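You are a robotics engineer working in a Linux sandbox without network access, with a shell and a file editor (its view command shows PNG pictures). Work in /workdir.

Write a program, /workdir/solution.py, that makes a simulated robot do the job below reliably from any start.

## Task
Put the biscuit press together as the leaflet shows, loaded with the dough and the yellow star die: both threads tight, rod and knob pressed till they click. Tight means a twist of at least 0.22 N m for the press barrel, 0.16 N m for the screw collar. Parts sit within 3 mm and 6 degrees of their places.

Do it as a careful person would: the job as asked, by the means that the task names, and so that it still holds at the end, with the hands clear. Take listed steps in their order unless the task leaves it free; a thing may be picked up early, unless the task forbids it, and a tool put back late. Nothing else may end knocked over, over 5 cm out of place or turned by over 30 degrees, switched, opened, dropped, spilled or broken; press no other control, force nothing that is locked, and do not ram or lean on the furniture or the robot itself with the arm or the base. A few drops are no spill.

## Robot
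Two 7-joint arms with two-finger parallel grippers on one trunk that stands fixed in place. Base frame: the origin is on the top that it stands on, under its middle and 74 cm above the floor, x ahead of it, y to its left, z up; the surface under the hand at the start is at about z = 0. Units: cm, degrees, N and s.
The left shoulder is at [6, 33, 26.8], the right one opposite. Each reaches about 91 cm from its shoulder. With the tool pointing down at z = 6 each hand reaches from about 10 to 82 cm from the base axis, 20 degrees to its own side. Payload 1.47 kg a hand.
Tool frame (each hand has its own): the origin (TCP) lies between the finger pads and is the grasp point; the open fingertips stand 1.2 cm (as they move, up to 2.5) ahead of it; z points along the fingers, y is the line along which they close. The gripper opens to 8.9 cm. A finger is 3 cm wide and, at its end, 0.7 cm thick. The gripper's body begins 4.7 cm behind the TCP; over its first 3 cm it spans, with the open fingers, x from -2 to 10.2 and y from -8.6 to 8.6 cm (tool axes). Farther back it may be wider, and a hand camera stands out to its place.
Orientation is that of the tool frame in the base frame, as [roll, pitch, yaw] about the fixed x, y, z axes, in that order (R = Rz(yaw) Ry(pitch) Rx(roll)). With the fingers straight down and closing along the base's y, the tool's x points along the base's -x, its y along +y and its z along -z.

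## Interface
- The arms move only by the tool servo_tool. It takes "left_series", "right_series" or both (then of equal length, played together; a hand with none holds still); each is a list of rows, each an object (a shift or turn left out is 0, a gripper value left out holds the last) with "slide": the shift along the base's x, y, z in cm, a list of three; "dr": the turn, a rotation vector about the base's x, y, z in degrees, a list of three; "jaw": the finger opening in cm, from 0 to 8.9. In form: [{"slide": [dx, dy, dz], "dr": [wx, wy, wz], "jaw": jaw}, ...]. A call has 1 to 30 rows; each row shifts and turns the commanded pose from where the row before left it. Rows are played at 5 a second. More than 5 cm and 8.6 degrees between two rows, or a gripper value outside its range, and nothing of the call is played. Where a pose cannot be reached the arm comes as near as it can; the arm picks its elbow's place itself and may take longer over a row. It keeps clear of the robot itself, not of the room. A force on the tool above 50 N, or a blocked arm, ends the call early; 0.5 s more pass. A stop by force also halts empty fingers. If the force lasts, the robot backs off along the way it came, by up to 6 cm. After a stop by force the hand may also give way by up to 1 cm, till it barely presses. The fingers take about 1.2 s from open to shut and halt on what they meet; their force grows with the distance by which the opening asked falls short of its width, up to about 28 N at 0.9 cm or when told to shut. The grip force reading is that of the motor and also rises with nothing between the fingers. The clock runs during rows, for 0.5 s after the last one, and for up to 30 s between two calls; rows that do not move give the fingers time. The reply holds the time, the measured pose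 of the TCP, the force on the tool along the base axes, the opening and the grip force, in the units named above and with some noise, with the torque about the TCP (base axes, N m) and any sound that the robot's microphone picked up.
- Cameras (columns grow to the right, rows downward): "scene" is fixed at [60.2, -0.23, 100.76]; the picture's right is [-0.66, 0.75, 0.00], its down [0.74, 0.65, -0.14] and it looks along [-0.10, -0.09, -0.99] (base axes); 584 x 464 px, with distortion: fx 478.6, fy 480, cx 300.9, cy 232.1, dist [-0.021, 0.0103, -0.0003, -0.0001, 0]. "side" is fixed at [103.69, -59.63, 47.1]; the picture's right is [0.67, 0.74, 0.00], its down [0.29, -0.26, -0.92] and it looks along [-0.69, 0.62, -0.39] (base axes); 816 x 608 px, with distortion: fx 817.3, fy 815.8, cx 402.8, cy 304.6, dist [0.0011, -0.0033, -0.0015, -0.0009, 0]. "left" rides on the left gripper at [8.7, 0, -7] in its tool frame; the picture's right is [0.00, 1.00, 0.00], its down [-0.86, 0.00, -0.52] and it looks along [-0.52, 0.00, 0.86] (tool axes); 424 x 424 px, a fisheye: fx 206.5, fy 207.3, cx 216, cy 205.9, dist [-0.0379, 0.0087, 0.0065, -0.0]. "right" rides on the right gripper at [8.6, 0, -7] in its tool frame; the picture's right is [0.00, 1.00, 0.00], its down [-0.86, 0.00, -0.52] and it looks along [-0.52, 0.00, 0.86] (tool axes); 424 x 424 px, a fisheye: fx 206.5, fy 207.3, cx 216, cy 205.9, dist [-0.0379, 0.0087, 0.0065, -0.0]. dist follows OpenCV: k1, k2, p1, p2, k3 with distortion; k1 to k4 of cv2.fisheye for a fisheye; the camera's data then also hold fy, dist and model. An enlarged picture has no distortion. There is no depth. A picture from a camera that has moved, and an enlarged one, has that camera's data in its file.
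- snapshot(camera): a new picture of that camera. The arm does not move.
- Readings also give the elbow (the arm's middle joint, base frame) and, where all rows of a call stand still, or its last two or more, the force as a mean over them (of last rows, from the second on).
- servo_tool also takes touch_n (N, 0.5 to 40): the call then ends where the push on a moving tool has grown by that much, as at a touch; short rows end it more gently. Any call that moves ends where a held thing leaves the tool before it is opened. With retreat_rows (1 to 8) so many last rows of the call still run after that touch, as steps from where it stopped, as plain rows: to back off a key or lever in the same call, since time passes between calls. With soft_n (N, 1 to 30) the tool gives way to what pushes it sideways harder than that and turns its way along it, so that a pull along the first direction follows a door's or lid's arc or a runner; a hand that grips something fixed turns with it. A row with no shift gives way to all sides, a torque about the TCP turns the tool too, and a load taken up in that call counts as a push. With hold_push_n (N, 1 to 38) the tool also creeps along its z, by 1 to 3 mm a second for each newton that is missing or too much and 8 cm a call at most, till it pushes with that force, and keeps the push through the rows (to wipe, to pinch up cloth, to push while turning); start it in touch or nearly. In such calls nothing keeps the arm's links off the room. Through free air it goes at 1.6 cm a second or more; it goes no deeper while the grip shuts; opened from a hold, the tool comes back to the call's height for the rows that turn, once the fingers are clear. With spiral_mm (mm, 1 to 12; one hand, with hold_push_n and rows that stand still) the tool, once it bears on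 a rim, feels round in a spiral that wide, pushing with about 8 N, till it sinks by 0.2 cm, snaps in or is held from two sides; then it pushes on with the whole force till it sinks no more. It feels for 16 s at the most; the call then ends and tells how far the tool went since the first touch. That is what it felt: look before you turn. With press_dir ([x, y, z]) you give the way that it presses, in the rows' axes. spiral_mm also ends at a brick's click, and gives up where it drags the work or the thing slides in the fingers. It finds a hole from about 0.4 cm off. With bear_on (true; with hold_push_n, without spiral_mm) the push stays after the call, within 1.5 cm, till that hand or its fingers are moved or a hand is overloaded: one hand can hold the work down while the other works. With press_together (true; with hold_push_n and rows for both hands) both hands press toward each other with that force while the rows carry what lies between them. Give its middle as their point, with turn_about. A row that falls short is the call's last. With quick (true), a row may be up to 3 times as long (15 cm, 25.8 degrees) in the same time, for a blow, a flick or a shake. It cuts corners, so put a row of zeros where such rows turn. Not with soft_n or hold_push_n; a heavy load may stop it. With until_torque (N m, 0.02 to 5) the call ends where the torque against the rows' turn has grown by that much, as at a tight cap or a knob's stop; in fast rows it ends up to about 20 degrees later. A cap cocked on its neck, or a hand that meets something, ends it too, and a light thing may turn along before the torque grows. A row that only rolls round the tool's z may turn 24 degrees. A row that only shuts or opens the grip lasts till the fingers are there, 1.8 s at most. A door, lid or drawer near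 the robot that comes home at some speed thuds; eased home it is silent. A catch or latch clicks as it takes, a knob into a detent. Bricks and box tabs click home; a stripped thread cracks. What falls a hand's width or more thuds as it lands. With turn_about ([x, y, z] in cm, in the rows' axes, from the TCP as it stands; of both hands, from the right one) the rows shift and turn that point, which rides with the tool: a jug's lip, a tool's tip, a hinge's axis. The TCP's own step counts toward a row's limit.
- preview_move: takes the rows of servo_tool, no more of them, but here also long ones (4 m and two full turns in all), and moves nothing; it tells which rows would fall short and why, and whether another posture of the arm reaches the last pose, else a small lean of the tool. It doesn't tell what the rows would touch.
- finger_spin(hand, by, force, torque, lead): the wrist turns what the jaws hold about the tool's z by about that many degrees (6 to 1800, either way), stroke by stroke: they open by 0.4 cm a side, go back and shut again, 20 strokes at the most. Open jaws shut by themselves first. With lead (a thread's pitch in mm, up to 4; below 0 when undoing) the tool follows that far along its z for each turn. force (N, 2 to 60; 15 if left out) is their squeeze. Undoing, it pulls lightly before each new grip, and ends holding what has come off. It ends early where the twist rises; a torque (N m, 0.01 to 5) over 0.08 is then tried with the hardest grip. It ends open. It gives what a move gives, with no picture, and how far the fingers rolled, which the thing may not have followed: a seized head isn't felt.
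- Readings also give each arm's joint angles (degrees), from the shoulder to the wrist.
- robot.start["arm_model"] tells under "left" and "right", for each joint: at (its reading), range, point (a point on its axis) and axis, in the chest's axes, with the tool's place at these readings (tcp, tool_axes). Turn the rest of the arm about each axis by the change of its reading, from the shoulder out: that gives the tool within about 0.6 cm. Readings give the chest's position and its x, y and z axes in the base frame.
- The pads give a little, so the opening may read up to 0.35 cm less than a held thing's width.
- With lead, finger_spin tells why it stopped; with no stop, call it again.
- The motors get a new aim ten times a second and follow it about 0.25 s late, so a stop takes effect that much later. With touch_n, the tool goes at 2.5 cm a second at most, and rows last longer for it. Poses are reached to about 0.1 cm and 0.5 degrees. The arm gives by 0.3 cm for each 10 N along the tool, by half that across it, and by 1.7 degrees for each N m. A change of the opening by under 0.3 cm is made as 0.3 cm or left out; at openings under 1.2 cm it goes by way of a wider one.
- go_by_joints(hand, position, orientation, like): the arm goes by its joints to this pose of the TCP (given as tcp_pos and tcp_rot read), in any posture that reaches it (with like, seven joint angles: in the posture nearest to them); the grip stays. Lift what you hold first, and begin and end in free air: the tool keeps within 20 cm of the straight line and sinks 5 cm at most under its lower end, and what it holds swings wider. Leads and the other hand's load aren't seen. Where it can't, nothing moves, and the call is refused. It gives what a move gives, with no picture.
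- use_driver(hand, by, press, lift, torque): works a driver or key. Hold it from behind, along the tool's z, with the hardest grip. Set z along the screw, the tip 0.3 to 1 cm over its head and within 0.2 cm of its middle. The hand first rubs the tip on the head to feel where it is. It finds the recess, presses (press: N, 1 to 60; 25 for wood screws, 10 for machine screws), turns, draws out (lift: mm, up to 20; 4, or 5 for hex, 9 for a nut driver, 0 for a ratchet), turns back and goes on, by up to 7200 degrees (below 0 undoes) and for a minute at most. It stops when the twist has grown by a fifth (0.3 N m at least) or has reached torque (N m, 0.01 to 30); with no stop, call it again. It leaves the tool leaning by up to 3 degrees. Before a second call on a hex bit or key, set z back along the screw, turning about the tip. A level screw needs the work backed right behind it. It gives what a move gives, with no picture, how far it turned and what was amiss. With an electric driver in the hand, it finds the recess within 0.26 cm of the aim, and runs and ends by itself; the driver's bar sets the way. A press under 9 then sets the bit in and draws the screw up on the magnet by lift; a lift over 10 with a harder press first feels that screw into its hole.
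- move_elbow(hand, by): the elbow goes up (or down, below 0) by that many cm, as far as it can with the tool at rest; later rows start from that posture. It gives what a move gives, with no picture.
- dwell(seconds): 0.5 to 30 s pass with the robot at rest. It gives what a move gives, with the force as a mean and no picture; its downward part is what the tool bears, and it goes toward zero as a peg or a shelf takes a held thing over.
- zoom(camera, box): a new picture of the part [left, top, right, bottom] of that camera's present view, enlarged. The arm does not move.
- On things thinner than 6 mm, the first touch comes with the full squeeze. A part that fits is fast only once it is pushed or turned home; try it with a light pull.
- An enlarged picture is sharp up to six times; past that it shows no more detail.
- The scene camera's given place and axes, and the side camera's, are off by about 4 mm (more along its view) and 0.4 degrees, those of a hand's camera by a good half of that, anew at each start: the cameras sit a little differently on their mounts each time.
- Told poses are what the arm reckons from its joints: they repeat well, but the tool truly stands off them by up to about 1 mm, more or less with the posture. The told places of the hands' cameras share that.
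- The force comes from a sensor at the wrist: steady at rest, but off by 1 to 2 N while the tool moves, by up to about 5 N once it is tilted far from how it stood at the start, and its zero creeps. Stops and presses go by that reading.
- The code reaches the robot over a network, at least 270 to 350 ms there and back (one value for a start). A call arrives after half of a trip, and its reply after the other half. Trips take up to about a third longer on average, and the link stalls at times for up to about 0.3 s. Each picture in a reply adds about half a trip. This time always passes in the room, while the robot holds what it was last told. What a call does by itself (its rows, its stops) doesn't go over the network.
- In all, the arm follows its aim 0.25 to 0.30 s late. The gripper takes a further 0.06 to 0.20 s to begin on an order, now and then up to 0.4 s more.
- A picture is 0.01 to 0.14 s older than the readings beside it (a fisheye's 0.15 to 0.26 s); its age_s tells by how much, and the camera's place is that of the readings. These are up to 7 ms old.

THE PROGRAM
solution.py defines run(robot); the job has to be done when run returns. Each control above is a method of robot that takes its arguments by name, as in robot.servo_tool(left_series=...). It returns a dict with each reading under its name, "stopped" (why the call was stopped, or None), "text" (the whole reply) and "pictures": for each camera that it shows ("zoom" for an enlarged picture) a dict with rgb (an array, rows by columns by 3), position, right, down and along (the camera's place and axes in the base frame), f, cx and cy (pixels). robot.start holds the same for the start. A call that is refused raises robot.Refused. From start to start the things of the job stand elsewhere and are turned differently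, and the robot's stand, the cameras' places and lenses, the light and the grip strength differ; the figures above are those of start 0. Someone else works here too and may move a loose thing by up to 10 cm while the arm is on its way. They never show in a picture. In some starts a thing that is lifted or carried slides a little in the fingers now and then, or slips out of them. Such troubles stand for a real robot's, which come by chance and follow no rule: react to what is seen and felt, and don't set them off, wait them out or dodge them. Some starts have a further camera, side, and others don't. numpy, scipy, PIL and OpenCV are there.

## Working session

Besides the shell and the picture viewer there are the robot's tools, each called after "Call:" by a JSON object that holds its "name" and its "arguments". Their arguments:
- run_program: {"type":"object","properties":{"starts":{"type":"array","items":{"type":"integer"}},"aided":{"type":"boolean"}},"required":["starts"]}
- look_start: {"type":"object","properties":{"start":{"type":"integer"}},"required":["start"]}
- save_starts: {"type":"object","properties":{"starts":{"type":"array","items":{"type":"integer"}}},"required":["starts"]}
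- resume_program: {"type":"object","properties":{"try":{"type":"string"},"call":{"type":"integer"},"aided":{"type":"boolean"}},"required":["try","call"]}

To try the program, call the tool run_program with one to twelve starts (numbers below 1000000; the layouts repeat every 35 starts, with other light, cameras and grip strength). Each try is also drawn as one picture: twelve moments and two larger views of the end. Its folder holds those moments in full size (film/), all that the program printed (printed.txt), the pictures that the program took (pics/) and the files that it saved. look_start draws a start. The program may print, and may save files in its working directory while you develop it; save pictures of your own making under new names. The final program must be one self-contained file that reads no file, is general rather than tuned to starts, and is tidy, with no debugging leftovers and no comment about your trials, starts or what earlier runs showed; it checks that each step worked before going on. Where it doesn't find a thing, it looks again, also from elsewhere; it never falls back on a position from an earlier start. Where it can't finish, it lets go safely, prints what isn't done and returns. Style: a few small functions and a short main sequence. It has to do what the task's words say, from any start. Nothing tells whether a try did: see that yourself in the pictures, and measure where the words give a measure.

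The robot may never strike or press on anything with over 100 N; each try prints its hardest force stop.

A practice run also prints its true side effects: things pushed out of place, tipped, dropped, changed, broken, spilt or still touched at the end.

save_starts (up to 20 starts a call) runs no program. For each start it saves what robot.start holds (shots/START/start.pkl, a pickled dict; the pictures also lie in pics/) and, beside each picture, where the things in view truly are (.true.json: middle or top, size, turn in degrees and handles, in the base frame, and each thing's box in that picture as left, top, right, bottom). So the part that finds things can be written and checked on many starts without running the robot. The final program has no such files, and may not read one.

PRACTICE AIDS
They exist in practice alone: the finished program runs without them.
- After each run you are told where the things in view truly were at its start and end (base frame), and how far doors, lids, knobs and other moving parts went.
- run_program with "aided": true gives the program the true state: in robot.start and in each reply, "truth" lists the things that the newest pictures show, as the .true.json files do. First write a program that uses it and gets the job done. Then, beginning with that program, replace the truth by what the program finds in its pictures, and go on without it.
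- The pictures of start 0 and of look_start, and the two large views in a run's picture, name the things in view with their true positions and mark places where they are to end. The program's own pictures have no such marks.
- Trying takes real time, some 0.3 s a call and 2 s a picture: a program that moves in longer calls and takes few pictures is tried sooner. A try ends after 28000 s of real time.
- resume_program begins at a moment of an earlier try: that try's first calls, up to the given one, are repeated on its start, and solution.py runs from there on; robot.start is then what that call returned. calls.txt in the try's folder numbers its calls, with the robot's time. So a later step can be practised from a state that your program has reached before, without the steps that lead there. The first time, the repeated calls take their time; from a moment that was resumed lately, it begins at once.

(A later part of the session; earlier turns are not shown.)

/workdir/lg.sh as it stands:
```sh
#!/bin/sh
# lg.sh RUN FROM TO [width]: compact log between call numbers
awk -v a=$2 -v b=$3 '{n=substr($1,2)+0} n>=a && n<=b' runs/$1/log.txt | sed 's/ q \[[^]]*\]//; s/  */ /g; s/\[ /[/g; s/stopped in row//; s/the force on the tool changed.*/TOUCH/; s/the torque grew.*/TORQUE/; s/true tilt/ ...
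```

View /workdir/v/a.jpg

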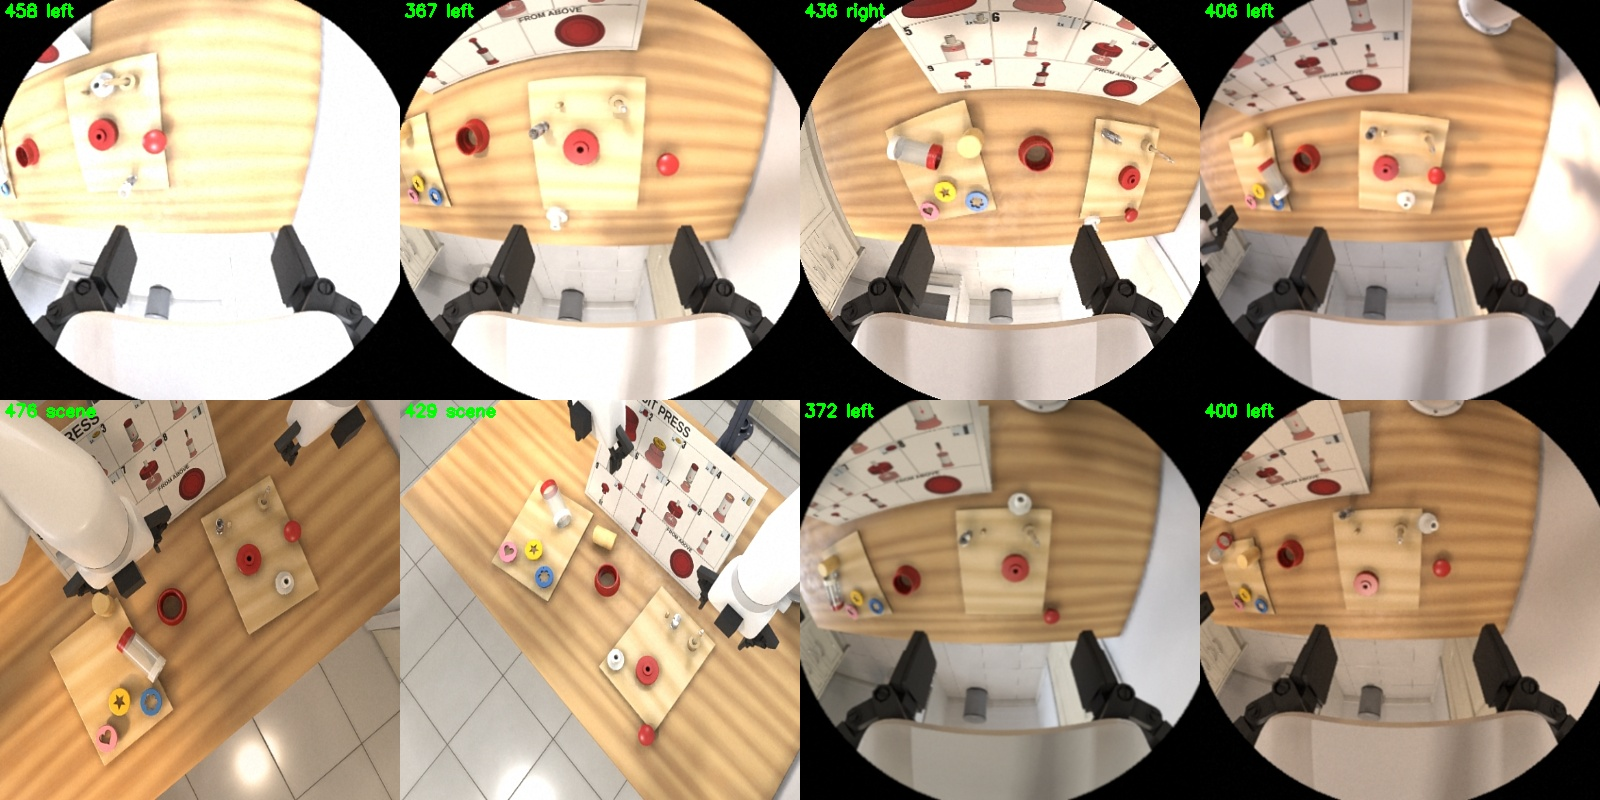

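Call:
{"name": "run_program", "arguments": {"starts": [254,458,367,436,406,476,429,372,405,478], "aided": true}}

```text
start 254: the program ran to its end; ended at 1291 s after 601 calls; force stops 0; side effects: none; picture: runs/062_start254/film.png
truly, at the start (base frame, cm): press foot ring middle [43.0, -5.5, 1.7], turned 89.0 degrees; star die middle [52.0, -25.1, 2.4], turned 103.0 degrees; chilled dough log middle [36.3, -12.7, 2.0], turned -161.0 degrees; piston middle [54.8, 8.3, 2.8], turned -153.0 degrees; long spring middle [38.6, 14.8, 3.8], turned 122.0 degrees; press barrel middle [39.9, -28.4, 3.5], turned -160.0 degrees; plunger rod middle [38.6, 21.0, 6.3], turned 88.0 degrees; screw collar middle [51.0, 15.7, 2.3], turned 5.0 degrees; palm knob middle [60.9, 23.7, 1.6], turned 176.0 degrees; plunger board middle [46.4, 15.7, 1.7], turned 88.0 degrees; biscuit press leaflet middle [20.6, -5.1, 13.3], turned 92.0 degrees; flower die middle [54.5, -18.3, 2.4], turned 103.0 degrees; die board middle [47.6, -26.1, 1.0], turned 103.0 degrees; heart die middle [57.2, -30.0, 2.4], turned 103.0 degrees
truly, at the end (base frame, cm): press foot ring middle [43.0, -5.3, 1.7], turned 89.0 degrees; star die middle [43.1, -5.3, 1.8], turned -148.0 degrees; chilled dough log middle [43.1, -5.3, 5.2], turned 110.0 degrees; piston middle [43.0, -5.3, 10.1], turned 173.0 degrees; long spring middle [43.0, -5.4, 16.5], turned 87.0 degrees; press barrel middle [43.0, -5.3, 7.4], turned 9.0 degrees; plunger rod middle [43.0, -5.3, 15.6], turned 53.0 degrees; screw collar middle [43.0, -5.3, 12.5], turned 148.0 degrees; palm knob middle [43.0, -5.3, 21.2], turned 156.0 degrees; die board middle [47.6, -26.1, 1.0], turned 103.0 degrees; heart die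 middle [57.2, -30.0, 2.4], turned 103.0 degrees; plunger board middle [46.4, 15.7, 1.7], turned 88.0 degrees; flower die middle [54.5, -18.3, 2.4], turned 103.0 degrees; biscuit press leaflet middle [20.6, -5.1, 13.3], turned 92.0 degrees
Setback: the fingers missed the knob.
The press is together.

start 458: the program ran to its end; ended at 798 s after 390 calls; force stops 0; side effects: none; picture: runs/062_start458/film.png
truly, at the start (base frame, cm): press foot ring middle [46.7, -5.2, 1.7], turned 82.0 degrees; star die middle [50.2, -28.1, 2.4], turned 75.0 degrees; chilled dough log middle [39.1, -18.6, 4.1], turned 155.0 degrees; piston middle [36.4, 20.9, 2.8], turned -23.0 degrees; long spring middle [54.8, 23.9, 3.8], turned 55.0 degrees; press barrel middle [47.4, -19.9, 3.5], turned -178.0 degrees; plunger rod middle [36.8, 25.8, 6.3], turned 92.0 degrees; screw collar middle [45.4, 19.6, 2.3], turned 16.0 degrees; palm knob middle [47.2, 29.7, 2.6], turned -46.0 degrees; plunger board middle [45.0, 21.1, 1.7], turned 92.0 degrees; biscuit press leaflet middle [19.6, -3.5, 13.3], turned 90.0 degrees; die board middle [45.8, -26.9, 1.0], turned 75.0 degrees; flower die middle [55.6, -23.4, 2.4], turned 75.0 degrees; heart die middle [52.4, -35.0, 2.4], turned 75.0 degrees
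truly, at the end (base frame, cm): press foot ring middle [46.7, -5.1, 1.7], turned 80.0 degrees; star die middle [46.6, -5.0, 1.8], turned 33.0 degrees; chilled dough log middle [46.5, -5.0, 5.2], turned -172.0 degrees; piston middle [36.4, 20.9, 2.8], turned -23.0 degrees; long spring middle [54.8, 23.9, 3.8], turned 55.0 degrees; press barrel middle [46.7, -5.1, 7.4], turned -131.0 degrees; plunger rod middle [36.8, 25.8, 6.3], turned 92.0 degrees; screw collar middle [45.4, 19.6, 2.3], turned 16.0 degrees; palm knob middle [47.2, 29.7, 2.6], turned -46.0 degrees; heart die middle [52.4, -35.0, 2.4], turned 75.0 degrees; die board middle [45.8, -26.9, 1.0], turned 75.0 degrees; plunger board middle [45.0, 21.1, 1.7], turned 92.0 degrees; flower die middle [55.8, -23.4, 2.4], turned 76.0 degrees; biscuit press leaflet middle [19.6, -3.5, 13.3], turned 90.0 degrees
Setback: the piston is no longer where it was.
Setback: the piston is no longer where it was.
Setback: the piston is no longer where it was.
Setback: the piston is no longer where it was.
Setback: the piston is no longer where it was.
Setback: the piston is no longer where it was.
Setback: the piston is no longer where it was.
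Setback: the piston is no longer where it was.
Setback: the piston is no longer where it was.
Not done: piston, rod, collar, spring, knob.

start 367: the program ran to its end; ended at 1300 s after 632 calls; force stops 0; side effects: none; picture: runs/062_start367/film.png
truly, at the start (base frame, cm): press foot ring middle [41.9, -11.6, 1.7], turned 84.0 degrees; star die middle [50.5, -35.5, 2.4], turned 89.0 degrees; chilled dough log middle [36.1, -34.6, 4.1], turned 1.0 degrees; piston middle [59.9, 4.3, 2.4], turned -93.0 degrees; long spring middle [41.5, 4.0, 3.8], turned -142.0 degrees; press barrel middle [35.2, -40.8, 3.5], turned 37.0 degrees; plunger rod middle [38.0, 16.0, 6.3], turned 90.0 degrees; screw collar middle [45.2, 10.2, 2.3], turned -103.0 degrees; palm knob middle [48.0, 25.0, 1.6], turned -56.0 degrees; plunger board middle [46.0, 11.0, 1.7], turned 90.0 degrees; biscuit press leaflet middle [19.9, -2.3, 13.3], turned 92.0 degrees; flower die middle [54.6, -29.6, 2.4], turned 89.0 degrees; die board middle [46.0, -35.4, 1.0], turned 89.0 degrees; heart die middle [54.4, -41.6, 2.4], turned 89.0 degrees
truly, at the end (base frame, cm): press foot ring middle [41.8, -11.6, 1.7], turned 81.0 degrees; star die middle [41.8, -11.6, 1.8], turned 40.0 degrees; chilled dough log middle [41.8, -11.4, 5.2], turned 14.0 degrees; piston middle [41.9, -11.6, 10.1], turned -113.0 degrees; long spring middle [41.8, -11.6, 16.5], turned -157.0 degrees; press barrel middle [41.8, -11.6, 7.4], turned -8.0 degrees; plunger rod middle [41.9, -11.6, 15.6], turned 85.0 degrees; screw collar middle [41.8, -11.6, 12.5], turned 47.0 degrees; palm knob middle [41.9, -11.6, 21.2], turned -71.0 degrees; die board middle [46.0, -35.4, 1.0], turned 89.0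 degrees; heart die middle [54.4, -41.6, 2.4], turned 89.0 degrees; flower die middle [54.6, -29.6, 2.4], turned 89.0 degrees; plunger board middle [46.0, 11.0, 1.7], turned 90.0 degrees; biscuit press leaflet middle [19.9, -2.3, 13.3], turned 92.0 degrees
The press is together.

start 436: the program ran to its end; ended at 1238 s after 575 calls; force stops 0; side effects: none; picture: runs/062_start436/film.png
truly, at the start (base frame, cm): press foot ring middle [42.7, -1.4, 1.7], turned 104.0 degrees; star die middle [50.5, -20.4, 2.4], turned 103.0 degrees; chilled dough log middle [39.4, -13.6, 4.1], turned -17.0 degrees; piston middle [60.2, 15.0, 2.5], turned -168.0 degrees; long spring middle [37.0, 12.9, 3.8], turned -63.0 degrees; press barrel middle [40.9, -25.4, 3.5], turned 159.0 degrees; plunger rod middle [38.3, 25.1, 6.3], turned 92.0 degrees; screw collar middle [46.8, 22.1, 2.3], turned 31.0 degrees; palm knob middle [57.2, 26.2, 2.6], turned -85.0 degrees; biscuit press leaflet middle [20.2, 0.6, 13.3], turned 91.0 degrees; plunger board middle [46.5, 20.4, 1.7], turned 92.0 degrees; flower die middle [53.1, -13.7, 2.4], turned 103.0 degrees; die board middle [46.2, -21.5, 1.0], turned 103.0 degrees; heart die middle [55.8, -25.4, 2.4], turned 103.0 degrees
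truly, at the end (base frame, cm): press foot ring middle [42.7, -1.3, 1.7], turned 101.0 degrees; star die middle [42.6, -1.3, 1.8], turned -164.0 degrees; chilled dough log middle [42.6, -1.2, 5.2], turned 18.0 degrees; piston middle [42.6, -1.3, 10.1], turned 173.0 degrees; long spring middle [42.7, -1.3, 16.5], turned -101.0 degrees; press barrel middle [42.7, -1.3, 7.3], turned -97.0 degrees; plunger rod middle [42.6, -1.3, 15.6], turned 56.0 degrees; screw collar middle [42.7, -1.3, 12.5], turned 172.0 degrees; palm knob middle [42.6, -1.3, 21.2], turned -120.0 degrees; plunger board middle [46.5, 20.4, 1.7], turned 92.0 degrees; die board middle [46.2, -21.5, 1.0], turned 103.0 degrees; heart die middle [55.8, -25.4, 2.4], turned 103.0 degrees; flower die middle [53.1, -13.7, 2.4], turned 103.0 degrees; biscuit press leaflet middle [20.2, 0.6, 13.3], turned 91.0 degrees
The press is together.

start 406: the program ran to its end; ended at 1214 s after 541 calls; force stops 0; side effects: none; picture: runs/062_start406/film.png
truly, at the start (base frame, cm): press foot ring middle [42.2, -8.7, 1.7], turned 75.0 degrees; star die middle [50.5, -28.0, 2.4], turned 90.0 degrees; chilled dough log middle [33.8, -21.5, 4.1], turned 16.0 degrees; piston middle [53.1, 16.0, 2.8], turned 2.0 degrees; long spring middle [36.2, 8.8, 3.8], turned -37.0 degrees; press barrel middle [46.1, -19.1, 3.5], turned 125.0 degrees; plunger rod middle [37.8, 20.2, 6.3], turned 84.0 degrees; screw collar middle [44.9, 11.3, 2.3], turned -56.0 degrees; palm knob middle [46.2, 22.7, 2.6], turned -59.0 degrees; flower die middle [54.5, -22.0, 2.4], turned 90.0 degrees; die board middle [46.0, -28.0, 1.0], turned 90.0 degrees; heart die middle [54.5, -34.0, 2.4], turned 90.0 degrees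; biscuit press leaflet middle [18.7, -5.0, 13.3], turned 90.0 degrees; plunger board middle [45.2, 14.4, 1.7], turned 84.0 degrees
truly, at the end (base frame, cm): press foot ring middle [42.2, -8.2, 1.7], turned 78.0 degrees; star die middle [42.2, -8.1, 1.8], turned -144.0 degrees; chilled dough log middle [42.2, -8.4, 5.2], turned 57.0 degrees; piston middle [42.2, -8.2, 10.1], turned -37.0 degrees; long spring middle [42.2, -8.1, 16.5], turned -71.0 degrees; press barrel middle [42.2, -8.2, 7.4], turned 84.0 degrees; plunger rod middle [42.2, -8.2, 15.6], turned 47.0 degrees; screw collar middle [42.2, -8.2, 12.5], turned 89.0 degrees; palm knob middle [42.2, -8.2, 21.2], turned -92.0 degrees; die board middle [46.0, -28.0, 1.0], turned 90.0 degrees; heart die middle [54.5, -34.0, 2.4], turned 90.0 degrees; flower die middle [54.5, -22.0, 2.4], turned 90.0 degrees; plunger board middle [45.2, 14.4, 1.7], turned 84.0 degrees; biscuit press leaflet middle [18.7, -5.0, 13.3], turned 90.0 degrees
The press is together.

start 476: the program ran to its end; ended at 1185 s after 544 calls; force stops 0; side effects: none; picture: runs/062_start476/film.png
truly, at the start (base frame, cm): press foot ring middle [42.2, -8.7, 1.7], turned 75.0 degrees; star die middle [50.5, -28.0, 2.4], turned 90.0 degrees; chilled dough log middle [33.8, -21.5, 4.1], turned 16.0 degrees; piston middle [53.1, 16.0, 2.8], turned 2.0 degrees; long spring middle [36.2, 8.8, 3.8], turned -37.0 degrees; press barrel middle [46.1, -19.1, 3.5], turned 125.0 degrees; plunger rod middle [37.8, 20.2, 6.3], turned 84.0 degrees; screw collar middle [44.9, 11.3, 2.3], turned -56.0 degrees; palm knob middle [46.2, 22.7, 2.6], turned -59.0 degrees; biscuit press leaflet middle [18.7, -5.0,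 13.3], turned 90.0 degrees; plunger board middle [45.2, 14.4, 1.7], turned 84.0 degrees; flower die middle [54.5, -22.0, 2.4], turned 90.0 degrees; die board middle [46.0, -28.0, 1.0], turned 90.0 degrees; heart die middle [54.5, -34.0, 2.4], turned 90.0 degrees
truly, at the end (base frame, cm): press foot ring middle [41.8, -8.5, 1.7], turned 72.0 degrees; star die middle [41.7, -8.6, 1.8], turned -151.0 degrees; chilled dough log middle [41.9, -8.6, 5.2], turned 43.0 degrees; piston middle [41.8, -8.5, 10.1], turned -39.0 degrees; long spring middle [41.8, -8.4, 16.5], turned -71.0 degrees; press barrel middle [41.8, -8.5, 7.4], turned 80.0 degrees; plunger rod middle [41.8, -8.5, 15.6], turned 47.0 degrees; screw collar middle [41.8, -8.5, 12.5], turned 93.0 degrees; palm knob middle [41.8, -8.5, 21.2], turned -92.0 degrees; die board middle [46.0, -28.0, 1.0], turned 90.0 degrees; heart die middle [54.5, -34.0, 2.4], turned 90.0 degrees; flower die middle [54.5, -22.0, 2.4], turned 90.0 degrees; plunger board middle [45.2, 14.3, 1.7], turned 84.0 degrees; biscuit press leaflet middle [18.7, -5.0, 13.3], turned 90.0 degrees
The press is together.

start 429: the program ran to its end; ended at 1259 s after 594 calls; force stops 0; side effects: none; picture: runs/062_start429/film.png
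truly, at the start (base frame, cm): press foot ring middle [43.0, -5.5, 1.7], turned 89.0 degrees; star die middle [52.0, -25.1, 2.4], turned 103.0 degrees; chilled dough log middle [36.3, -12.7, 2.0], turned -161.0 degrees; piston middle [54.8, 8.3, 2.8], turned -153.0 degrees; long spring middle [38.6, 14.8, 3.8], turned 122.0 degrees; press barrel middle [39.9, -28.4, 3.5], turned -160.0 degrees; plunger rod middle [38.6, 21.0, 6.3], turned 88.0 degrees; screw collar middle [51.0, 15.7, 2.3], turned 5.0 degrees; palm knob middle [60.9, 23.7, 1.6], turned 176.0 degrees; plunger board middle [46.4, 15.7, 1.7], turned 88.0 degrees; biscuit press leaflet middle [20.6, -5.1, 13.3], turned 92.0 degrees; flower die middle [54.5, -18.3, 2.4], turned 103.0 degrees; die board middle [47.6, -26.1, 1.0], turned 103.0 degrees; heart die middle [57.2, -30.0, 2.4], turned 103.0 degrees
truly, at the end (base frame, cm): press foot ring middle [42.8, -5.5, 1.7], turned 89.0 degrees; star die middle [42.8, -5.6, 1.8], turned -148.0 degrees; chilled dough log middle [42.9, -5.3, 5.2], turned 113.0 degrees; piston middle [42.9, -5.5, 10.1], turned 173.0 degrees; long spring middle [42.9, -5.4, 16.5], turned 87.0 degrees; press barrel middle [42.8, -5.5, 7.4], turned 10.0 degrees; plunger rod middle [42.9, -5.5, 15.6], turned 51.0 degrees; screw collar middle [42.8, -5.5, 12.5], turned 149.0 degrees; palm knob middle [42.9, -5.5, 21.2], turned 139.0 degrees; die board middle [47.6, -26.1, 1.0], turned 103.0 degrees; heart die middle [57.2, -30.0, 2.4], turned 103.0 degrees; plunger board middle [46.4, 15.6, 1.7], turned 89.0 degrees; flower die middle [54.5, -18.3, 2.4], turned 103.0 degrees; biscuit press leaflet middle [20.6, -5.1, 13.3], turned 92.0 degrees
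The press is together.

start 372: the program ran to its end; ended at 1307 s after 589 calls; force stops 0; side effects: none; picture: runs/062_start372/film.png
truly, at the start (base frame, cm): press foot ring middle [48.7, 2.5, 1.7], turned 89.0 degrees; star die middle [52.9, -16.1, 2.4], turned 101.0 degrees; chilled dough log middle [41.4, -21.6, 4.1], turned -145.0 degrees; piston middle [32.3, 29.0, 2.4], turned -97.0 degrees; long spring middle [38.6, 18.9, 3.8], turned 104.0 degrees; press barrel middle [50.2, -25.1, 3.5], turned -158.0 degrees; plunger rod middle [38.0, 31.0, 6.3], turned 90.0 degrees; screw collar middle [45.9, 28.3, 2.3], turned -80.0 degrees; palm knob middle [58.6, 37.7, 1.6], turned -179.0 degrees; biscuit press leaflet middle [21.4, 2.4, 13.3], turned 92.0 degrees; flower die middle [55.7, -9.5, 2.4], turned 101.0 degrees; die board middle [48.4, -16.9, 1.0], turned 101.0 degrees; plunger board middle [46.0, 26.0, 1.7], turned 90.0 degrees; heart die middle [57.9, -21.3, 2.4], turned 101.0 degrees
truly, at the end (base frame, cm): press foot ring middle [49.4, 2.4, 1.7], turned 80.0 degrees; star die middle [49.4, 2.4, 1.8], turned -167.0 degrees; chilled dough log middle [49.5, 2.4, 5.2], turned -109.0 degrees; piston middle [49.4, 2.4, 10.1], turned -83.0 degrees; long spring middle [49.3, 2.3, 16.5], turned 106.0 degrees; press barrel middle [49.4, 2.4, 7.3], turned -39.0 degrees; plunger rod middle [49.4, 2.4, 15.6], turned 55.0 degrees; screw collar middle [49.4, 2.4, 12.5], turned 68.0 degrees; palm knob middle [49.4, 2.4, 21.2], turned 155.0 degrees; plunger board middle [46.0, 26.0, 1.7], turned 90.0 degrees; die board middle [48.4, -16.9, 1.0], turned 101.0 degrees; heart die middle [57.9, -21.3, 2.4], turned 101.0 degrees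; biscuit press leaflet middle [21.4, 2.4, 13.3], turned 92.0 degrees
Setback: the piston is no longer where it was.
Setback: the spring slipped from the fingers.
The press is together.

start 405: the program ran to its end; ended at 610 s after 410 calls; force stops 0; side effects: none; picture: runs/062_start405/film.png
truly, at the start (base frame, cm): press foot ring middle [45.6, -2.7, 1.7], turned 105.0 degrees; star die middle [51.9, -24.9, 2.4], turned 81.0 degrees; chilled dough log middle [37.2, -13.9, 4.1], turned 95.0 degrees; piston middle [55.7, 22.1, 2.8], turned -168.0 degrees; long spring middle [34.4, 16.1, 3.8], turned -166.0 degrees; press barrel middle [43.1, -26.7, 3.5], turned 120.0 degrees; plunger rod middle [38.0, 26.0, 6.3], turned 90.0 degrees; screw collar middle [32.6, 25.3, 2.0], turned 100.0 degrees; palm knob middle [55.9, 34.2, 1.6], turned 86.0 degrees; biscuit press leaflet middle [18.6, -2.6, 13.3], turned 84.0 degrees; plunger board middle [46.0, 21.0, 1.7], turned 90.0 degrees; die board middle [47.5, -24.2, 1.0], turned 81.0 degrees; flower die middle [56.8, -19.6, 2.4], turned 81.0 degrees; heart die middle [54.9, -31.5, 2.4], turned 81.0 degrees
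truly, at the end (base frame, cm): press foot ring middle [57.8, 4.0, 1.7], turned 160.0 degrees; star die middle [57.9, 4.0, 1.8], turned 99.0 degrees; chilled dough log middle [37.2, -13.9, 4.1], turned 95.0 degrees; piston middle [55.7, 22.1, 2.8], turned -168.0 degrees; long spring middle [34.4, 16.1, 3.8], turned -166.0 degrees; press barrel middle [57.8, 4.0, 8.1], turned -124.0 degrees; plunger rod middle [38.0, 26.0, 6.3], turned 90.0 degrees; screw collar middle [32.6, 25.3, 2.0], turned 100.0 degrees; palm knob middle [55.9, 34.2, 1.6], turned 86.0 degrees; heart die middle [54.9, -31.5, 2.4], turned 81.0 degrees; die board middle [47.5, -24.2, 1.0], turned 81.0 degrees; plunger board middle [46.0, 21.0, 1.7], turned 90.0 degrees; flower die middle [56.8, -19.6, 2.4], turned 81.0 degrees; biscuit press leaflet middle [19.3, -2.9, 13.3], turned 86.0 degrees
Setback: the barrel caught on the way in.
Setback: the press was not found.
Setback: the press was not found.
Setback: the press was not found.
Setback: the press was not found.
Setback: the press was not found.
Setback: the press was not found.
Setback: the press was not found.
Setback: the press was not found.
Not done: barrel, dough, piston, rod, collar, spring, knob.

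start 478: the program ran to its end; ended at 1008 s after 541 calls; force stops 0; side effects: press dough on the floor; picture: runs/062_start478/film.png
truly, at the start (base frame, cm): press foot ring middle [43.9, -0.3, 1.7], turned 116.0 degrees; star die middle [50.8, -24.6, 2.4], turned 87.0 degrees; chilled dough log middle [27.6, -26.5, 2.0], turned -98.0 degrees; piston middle [59.8, 20.1, 2.4], turned 61.0 degrees; long spring middle [42.8, 11.8, 3.8], turned 19.0 degrees; press barrel middle [41.6, -22.4, 3.5], turned -112.0 degrees; plunger rod middle [38.0, 26.0, 6.3], turned 90.0 degrees; screw collar middle [45.4, 21.8, 2.3], turned 150.0 degrees; palm knob middle [55.7, 34.6, 1.6], turned 122.0 degrees; flower die middle [55.1, -18.8, 2.4], turned 87.0 degrees; plunger board middle [46.0, 21.0, 1.7], turned 90.0 degrees; die board middle [46.3, -24.3, 1.0], turned 87.0 degrees; heart die middle [54.4, -30.8, 2.4], turned 87.0 degrees; biscuit press leaflet middle [18.7, 0.6, 13.3], turned 88.0 degrees
truly, at the end (base frame, cm): press foot ring middle [43.9, -0.2, 1.7], turned 114.0 degrees; star die middle [43.9, -0.1, 1.8], turned 71.0 degrees; chilled dough log middle [90.0, 2.6, -72.0], turned -71.0 degrees; piston middle [59.8, 20.1, 2.4], turned 61.0 degrees; long spring middle [42.8, 11.8, 3.8], turned 19.0 degrees; press barrel middle [43.9, -0.2, 7.4], turned 20.0 degrees; plunger rod middle [38.0, 26.0, 6.3], turned 90.0 degrees; screw collar middle [45.4, 21.8, 2.3], turned 150.0 degrees; palm knob middle [55.7, 34.6, 1.6], turned 122.0 degrees; heart die middle [54.4, -30.8, 2.4], turned 87.0 degrees; die board middle [46.3, -24.3, 1.0], turned 87.0 degrees; plunger board middle [46.0, 21.0, 1.7], turned 90.0 degrees; flower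 die middle [55.1, -18.8, 2.4], turned 87.0 degrees
truly, parts that move: bakery box left front ear turns from 90 (shut) to 0 (open) degrees: -0 at the start, -0 to -0 on the way, -0 at the end; bakery box front wall turns from 90 (shut) to 0 (open) degrees: 0 at the start, 0 to 0 on the way, 0 at the end
Setback: the dough slipped from the fingers.
Setback: the dough was not found.
Setback: the dough was not found.
Setback: the dough was not found.
Setback: the dough was not found.
Setback: the dough was not found.
Setback: the dough was not found.
Setback: the dough was not found.
Setback: the dough was not found.
Not done: dough, piston, rod, collar, spring, knob.
```

```bash
cd /workdir; grep -n "SETBACK" runs/062_start405/log.txt | head -3;  grep -n "SETBACK" runs/062_start478/log.txt | head -2; grep -n "SETBACK" runs/062_start458/log.txt | head -2; n=$(grep -m1 "> put_in \['[a-z]*', 'barrel" runs/062_start405/log.txt | sed 's/^\[\([0-9]*\).*/\1/'); sh lg.sh 062_start405 $n $((n+70)) 170
```

```text
171:[145] SETBACK in lower the barrel caught on the way in
200:[179] SETBACK in survey the press was not found
226:[210] SETBACK in survey the press was not found
314:[281] SETBACK in hand_over the dough slipped from the fingers
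342:[314] SETBACK in survey the dough was not found
304:[254] SETBACK in pick_up the piston is no longer where it was
318:[264] SETBACK in pick_up the piston is no longer where it was
[88] t166 R joints [34.98 -38.03 31.99] F [-0.1 0.1 0.2] Mz 0.0 op 7.33 0.1 
[88] > put_in ['left', 'barrel']
[88] > line_up ['left', 'barrel']
[89] t168 R jaw 8.9 [35. -38. 31.98] F [0.1 0.2 0.4] Mz 0.0 op 8.88 0.1 
[90] t171 R joints [40.06 -18.48 19.09] F [0. 0.7 0.5] Mz -0.02 op 8.88 0.0 
[91] t174 L joints [45.76 -2.73 24.26] F [-0.2 0.3 0.4] Mz 0.02 op 4.92 27.1 
[92] t175 L joints [45.79 -2.77 16.11] F [-0.2 0.2 0.2] Mz 0.02 op 4.92 27.2 
[94] fit press sc 0.87 foot [45.57 -2.63 -0.07] tilt 0.1 err [-0.03 0.06 -0.07] tt 0 ['093_left', '094_right']
[94] fit barrel sc 0.77 foot [45.57 -2.49 5.15] tilt 0.6 err [-0. 0.06 0. ] tt 1 ['093_left', '094_right']
[94] fit barrel sc 0.77 foot [45.57 -2.49 5.15] tilt 0.6 err [-0. 0.07 0. ] tt 1 ['093_left', '094_right']
[95] t178 L 1 rows [45.85 -2.9 16.31] F [-0.1 0.2 0.1] Mz 0.02 op 4.92 27.9 
[97] fit press sc 0.88 foot [45.57 -2.62 -0.07] tilt 0.2 err [-0.03 0.07 -0.07] tt 0 ['096_left', '097_right']
[97] fit barrel sc 0.69 foot [45.63 -2.57 5.32] tilt 0.9 err [-0.03 0.06 0.07] tt 1 ['096_left', '097_right']
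[97] fit barrel sc 0.63 foot [45.66 -2.5 7. ] tilt 1.5 err [0.03 0.08 1.75] tt 1 ['096_left', '097_right']
[97] > lower ['left', 'barrel']
[98] t181 L 3 rows [45.76 -2.99 14.99] F [0. 0.1 0.2] Mz 0.02 op 4.92 27.6 
[99] t183 L 13 rows [45.79 -3.01 14.35] F [0. 0. 0.5] Mz 0.02 op 4.88 27.8 STOP  9  TOUCH
[100] t184 L 1 rows [45.76 -2.98 14.86] F [0. 0.2 -0.1] Mz 0.02 op 4.88 27.8 
[101] t185 L 1 rows [45.65 -2.97 14.93] F [-0.1 0.2 0. ] Mz 0.02 op 4.88 28.1 
[102] t188 L 13 rows [45.86 -2.94 14.36] F [0.1 0.1 0.2] Mz 0.02 op 4.88 27.5 STOP  10  TOUCH
[103] t189 L 1 rows [45.73 -2.9 14.83] F [0. 0.2 0. ] Mz 0.02 op 4.88 27.2 
[104] t190 L 1 rows [45.85 -3.07 15. ] F [0.1 0.3 0.1] Mz 0.02 op 4.88 27.3 
[105] t193 L 13 rows [45.89 -3.08 14.36] F [0.1 0.1 0.4] Mz 0.02 op 4.88 27.2 STOP  9  TOUCH
[106] t194 L 1 rows [45.88 -3.06 14.86] F [0. 0.4 0. ] Mz 0.02 op 4.88 27.3 
[107] t195 L 1 rows [45.83 -2.82 14.94] F [0. 0.2 -0.2] Mz 0.03 op 4.88 27.3 
[108] t198 L 13 rows [45.89 -2.87 14.37] F [0.2 0.2 0.3] Mz 0.03 op 4.88 27.1 STOP  10  TOUCH
[109] t199 L 1 rows [45.86 -2.86 14.85] F [0. 0.2 0. ] Mz 0.02 op 4.88 27.9 
[110] t200 L 1 rows [45.6 -3.01 14.92] F [0. 0.2 0.1] Mz 0.02 op 4.88 27.1 
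[111] t203 L 13 rows [45.64 -3.03 14.35] F [0.3 0. 0.3] Mz 0.03 op 4.88 27.9 STOP  10  TOUCH
[112] t204 L 1 rows [45.63 -3.02 14.84] F [0. 0.2 0. ] Mz 0.02 op 4.88 27.4 
[113] t205 L 1 rows [45.99 -2.97 14.93] F [0. 0.2 -0.1] Mz 0.02 op 4.88 27.6 
[114] t208 L 13 rows [46.01 -3.1 14.36] F [0.1 0. 0.1] Mz 0.02 op 4.88 27.0 STOP  10  TOUCH
[115] t209 L 1 rows [45.92 -3.09 14.87] F [-0.2 0.1 -0.1] Mz 0.02 op 4.88 27.9 
[116] t210 L 1 rows [45.76 -2.79 14.96] F [0. 0.1 -0.1] Mz 0.02 op 4.88 27.7 
[117] t213 L 13 rows [45.81 -2.84 14.36] F [0. 0. 0.] Mz 0.03 op 4.88 27.9 STOP  10  TOUCH
[118] t214 L 1 rows [45.73 -2.78 14.86] F [-0.1 0.1 -0.1] Mz 0.03 op 4.88 27.8 
[119] t215 L 1 rows [45.76 -3.13 14.95] F [-0.1 0.2 -0.4] Mz 0.03 op 4.88 27.3 
[120] t218 L 13 rows [45.81 -3.2 14.36] F [-0.3 0.3 0.2] Mz 0.03 op 4.88 27.5 STOP  10  TOUCH
[121] t220 L 1 rows [45.75 -3.14 14.93] F [-0.1 0.3 -0.3] Mz 0.03 op 4.88 27.8 
[122] t221 L 1 rows [46.03 -2.87 14.97] F [-0.2 0. -0.3] Mz 0.03 op 4.88 27.3 
[123] t224 L 13 rows [46.05 -2.9 14.36] F [-0.2 0.1 0.4] Mz 0.03 op 4.88 27.3 STOP  9  TOUCH
[124] t225 L 1 rows [45.96 -2.85 14.82] F [0.1 0.1 -0.5] Mz 0.02 op 4.88 27.9 
[125] t226 L 1 rows [45.6 -2.87 14.95] F [0.1 0. -0.3] Mz 0.03 op 4.88 27.3 
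[126] t229 L 13 rows [45.67 -2.91 14.38] F [0.1 -0.2 0. ] Mz 0.03 op 4.88 27.7 STOP  10  TOUCH
[127] t230 L 1 rows [45.62 -2.85 14.82] F [-0.1 0.1 -0.2] Mz 0.02 op 4.88 27.8 
[128] t231 L 1 rows [45.91 -3.16 14.91] F [0. 0.1 -0.2] Mz 0.03 op 4.88 27.2 
[129] t234 L 13 rows [45.96 -3.29 14.35] F [-0.2 0.2 0.4] Mz 0.03 op 4.88 28.0 STOP  10  TOUCH
[130] t235 L 1 rows [45.91 -3.24 14.87] F [0. 0. -0.3] Mz 0.02 op 4.88 27.0 
[131] t236 L 2 rows [45.89 -2.68 14.87] F [0.1 0. -0.4] Mz 0.02 op 4.88 27.3 
[132] t239 L 12 rows [45.91 -2.76 14.36] F [-0.2 0.2 0.3] Mz 0.03 op 4.88 27.3 STOP  9  TOUCH
[133] t240 L 1 rows [45.9 -2.7 14.85] F [-0.3 0.1 -0.2] Mz 0.02 op 4.88 27.5 
[134] t241 L 2 rows [45.55 -3.05 14.96] F [-0.2 0.1 -0.1] Mz 0.03 op 4.88 27.2 
[135] t244 L 13 rows [45.58 -3.08 14.37] F [-0.1 -0.1 -0.1] Mz 0.03 op 4.88 27.8 STOP  10  TOUCH
[136] t245 L 1 rows [45.57 -3.07 14.84] F [-0.2 0. -0.3] Mz 0.03 op 4.88 27.6 
[137] t246 L 1 rows [46.04 -2.97 14.93] F [-0.4 0. -0.2] Mz 0.03 op 4.88 27.9 
[138] t249 L 13 rows [46.07 -3.03 14.36] F [-0.1 -0.2 -0.1] Mz 0.04 op 4.88 27.4 STOP  10  TOUCH
[139] t250 L 1 rows [46. -2.96 14.8 ] F [-0.8 0.3 -0.2] Mz 0.04 op 4.88 27.4 
[140] t251 L 1 rows [45.65 -2.76 14.95] F [-0.3 -0.1 -0.2] Mz 0.04 op 4.88 27.8 
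[141] t254 L 13 rows [45.74 -2.8 14.34] F [0. -0.1 0. ] Mz 0.04 op 4.88 27.8 STOP  11  TOUCH
[142] t255 L 1 rows [45.63 -2.82 14.84] F [-0.2 0.1 -0.1] Mz 0.03 op 4.88 27.6 
[143] t257 L 1 rows [45.8 -3.17 14.92] F [-0.4 0. -0.2] Mz 0.03 op 4.88 27.6 
[144] t260 L 13 rows [45.84 -3.27 14.35] F [0. -0.1 0. ] Mz 0.03 op 4.88 26.6 STOP  9  TOUCH
[145] t261 L 1 rows [45.75 -3.23 14.85] F [-0.1 0.1 -0.3] Mz 0.03 op 4.88 28.0 
[145] SETBACK in lower the barrel caught on the way in
[145] > recover []
[147] t265 R jaw 8.9 [40.11 -18.4 19.09] F [0.1 1. 0.4] Mz -0.01 op 8.88 0.2 
[148] t270 L 11 rows [45.79 -3.21 24.87] F [-0.3 0. -0.4] Mz 0.03 op 4.88 27.5 
[148] > do_step ['barrel']
[148] > survey ['press', 'barrel']
[149] t272 L joints [35.08 37.92 31.99] F [0. 0.1 -1.4] Mz 0.04 op 4.88 27.3 
[150] t275 R joints [35. -38.01 32.02] F [0.5 0.1 0.4] Mz 0.0 op 8.88 0.1 
[152] rec press sc 0.02 foot [42.92 -3.72 -0.02] tilt 0.0 err [8.12 -41.62 -17.62] tt 1 ['152_scene']
[153] rec press sc 0.56 foot [27.57 47.48 0.15] tilt 0.0 err [-7.23 9.58 -17.45] tt 1 ['153_scene']
[153] > find_from_elsewhere ['press']
[154] t279 L joints [42.04 34.03 32.04] F [-0.2 0. -1.6] Mz 0.03 op 4.88 27.1 
[156] rec press sc 0.03 foot [43.28 -6.31 0.36] tilt 0.0 err [1.58 -40.31 -17.34] tt 1 ['156_left']
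[157] t282 L joints [56. 34.01 32.02] F [-0.3 0.2 -1.6] Mz 0.03 op 4.88 27.6 
```

```bash
cd /workdir && for d in runs/05[345]_* runs/062_*; do grep -A3 -B2 "> lower.*barrel" $d/log.txt | sed 's/ q \[[^]]*\]//; s/  */ /g; s/\[ /[/g' | awk -v d=${d:5} 'NR==1{f=$9} NR==4{a=$8; o=$16} NR==5{printf "%s foot %s from %s rows %s to %s op %s->%s %s %s| ", d,f,a,$4,$8,o,$16,$22,$23}'; done | sed 's/_start/:/g; s/]//g' | fold -w 200; echo; sh lg.sh 062_start405 157 215 150 | grep -v "rec press\|joints"; ls runs/062_start405/film
```

```text
053:176 foot 5.39 from 14.8 rows 12 to 13.81 op op->4.93 12 (left| 053:179 foot 5.53 from 14.93 rows 12 to 13.86 op 4.93->4.93 12 (left| 053:182 foot 5.52 from 15.24 rows 12 to 14.11 op 4.96->4.96 11 
(left| 053:185 foot 5.47 from 14.99 rows 13 to 13.82 op 4.91->4.91  | 053:188 foot 5.53 from 15. rows 12 to 13.9 op op->op row 12| 053:189 foot 5.51 from 15.21 rows 12 to 14.05 op 4.96->4.96 12 (left|
 053:192 foot 5.43 from 15.11 rows 13 to 14.03 op 4.93->4.93 13 (left| 053:193 foot 5.24 from 14.98 rows 13 to 13.98 op 4.92->4.92 12 (left| 053:194 foot 5.39 from 14.98 rows 13 to 13.94 op 4.86->4.86
 13 (left| 053:196 foot 5.45 from 15.16 rows 13 to 14.05 op 4.96->4.96  | 053:197 foot 5.39 from 15.23 rows 13 to 14.18 op 4.87->4.87 13 (left| 053:198 foot 5.06 from 14.99 rows 13 to 13.94 op 4.92->4
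.92 13 (left| 054:193 foot 5.3 from 14.83 rows 13 to 13.89 op 4.88->4.88 13 (left| 054:210 foot 5.2 from 14.88 rows 12 to 13.96 op 4.99->4.99 12 (left| 054:212 foot 5.52 from 14.94 rows 12 to 13.89 op
 4.91->4.91 12 (left| 054:213 foot 5.31 from 14.79 rows 13 to 13.76 op 4.9->4.9 13 (left| 054:215 foot 5.48 from 14.87 rows 12 to 13.88 op 4.9->4.9 12 (left| 054:216 foot 5.47 from 15.12 rows 13 to 14
.02 op 4.91->4.91 13 (left| 054:218 foot 5.33 from 15.19 rows 13 to 14.1 op 4.87->op row 13| 054:219 foot 5.45 from 15.01 rows 13 to 13.86 op 5.01->5.01  | 054:222 foot 5.21 from 15.13 rows 13 to 13.9
1 op 4.95->4.95  | 054:224 foot 5.28 from 14.9 rows 12 to 13.84 op op->4.87 12 (left| 054:225 foot 5.41 from 15.06 rows 12 to 13.97 op 4.88->4.88 12 (left| 054:229 foot 5.49 from 15. rows 13 to 13.84 
op op->4.91 13 (left| 055:225 foot 5.44 from 14.92 rows 12 to 13.87 op 4.91->op row 12| 055:247 foot 5.53 from 15.01 rows 12 to 13.96 op 4.92->4.92 11 (left| 055:250 foot 5.43 from 14.8 rows 13 to 13.
83 op op->4.91 13 (left| 055:254 foot 5.56 from 14.99 rows 12 to 13.89 op 4.99->4.99 11 (left| 055:260 foot 5.26 from 14.82 rows 13 to 13.71 op 4.89->op row 13| 055:263 foot 5.47 from 15.13 rows 13 to
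 13.96 op 4.93->4.93 13 (left| 062:254 foot 5.59 from 14.86 rows 12 to 13.81 op 4.99->4.99 12 (left| 062:367 foot 5.47 from 15.04 rows 12 to 13.99 op 4.88->4.88  | 062:372 foot 5.35 from 14.7 rows 13 
to 13.65 op op->4.91 13 (left| 062:405 foot 5.32 from 14.99 rows 13 to 14.35 op 4.92->4.88 9 (left| 062:406 foot 5.45 from 14.82 rows 12 to 13.83 op 4.96->4.96 12 (left| 062:429 foot 5.6 from 15.08 ro
ws 12 to 13.87 op 4.99->4.99  | 062:436 foot 5.3 from 14.92 rows 13 to 13.79 op op->4.91 13 (left| 062:458 foot 5.39 from 15.08 rows 13 to 13.94 op 4.95->4.95 13 (left| 062:476 foot 5.47 from 15.01 ro
ws 12 to 13.98 op 4.96->4.96 12 (left| 062:478 foot 5.4 from 15.18 rows 13 to 14. op 4.92->op  | 
[179] SETBACK in survey the press was not found
[179] > recover []
[181] t313 R jaw 8.9 [35.07 -37.97 32. ] F [-0.1 0.1 0.1] Mz 0.0 op 8.88 0.0 
[181] > do_step ['barrel']
[181] > survey ['press', 'barrel']
[184] > find_from_elsewhere ['press']
[210] SETBACK in survey the press was not found
[210] > recover []
[212] t350 R jaw 8.9 [35.06 -37.99 32. ] F [0.2 0.4 0. ] Mz -0.01 op 8.88 0.0 
[212] > put_down ['left']
[215] t360 L 30 rows [57.93 4.01 14.34] F [-0.1 0. 0.1] Mz 0.03 op 4.88 27.3 STOP  15  TOUCH
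00_0s.png
01_21s.png
02_57s.png
03_82s.png
04_111s.png
05_142s.png
06_199s.png
07_249s.png
08_308s.png
09_382s.png
10_526s.png
11_610s.png
```

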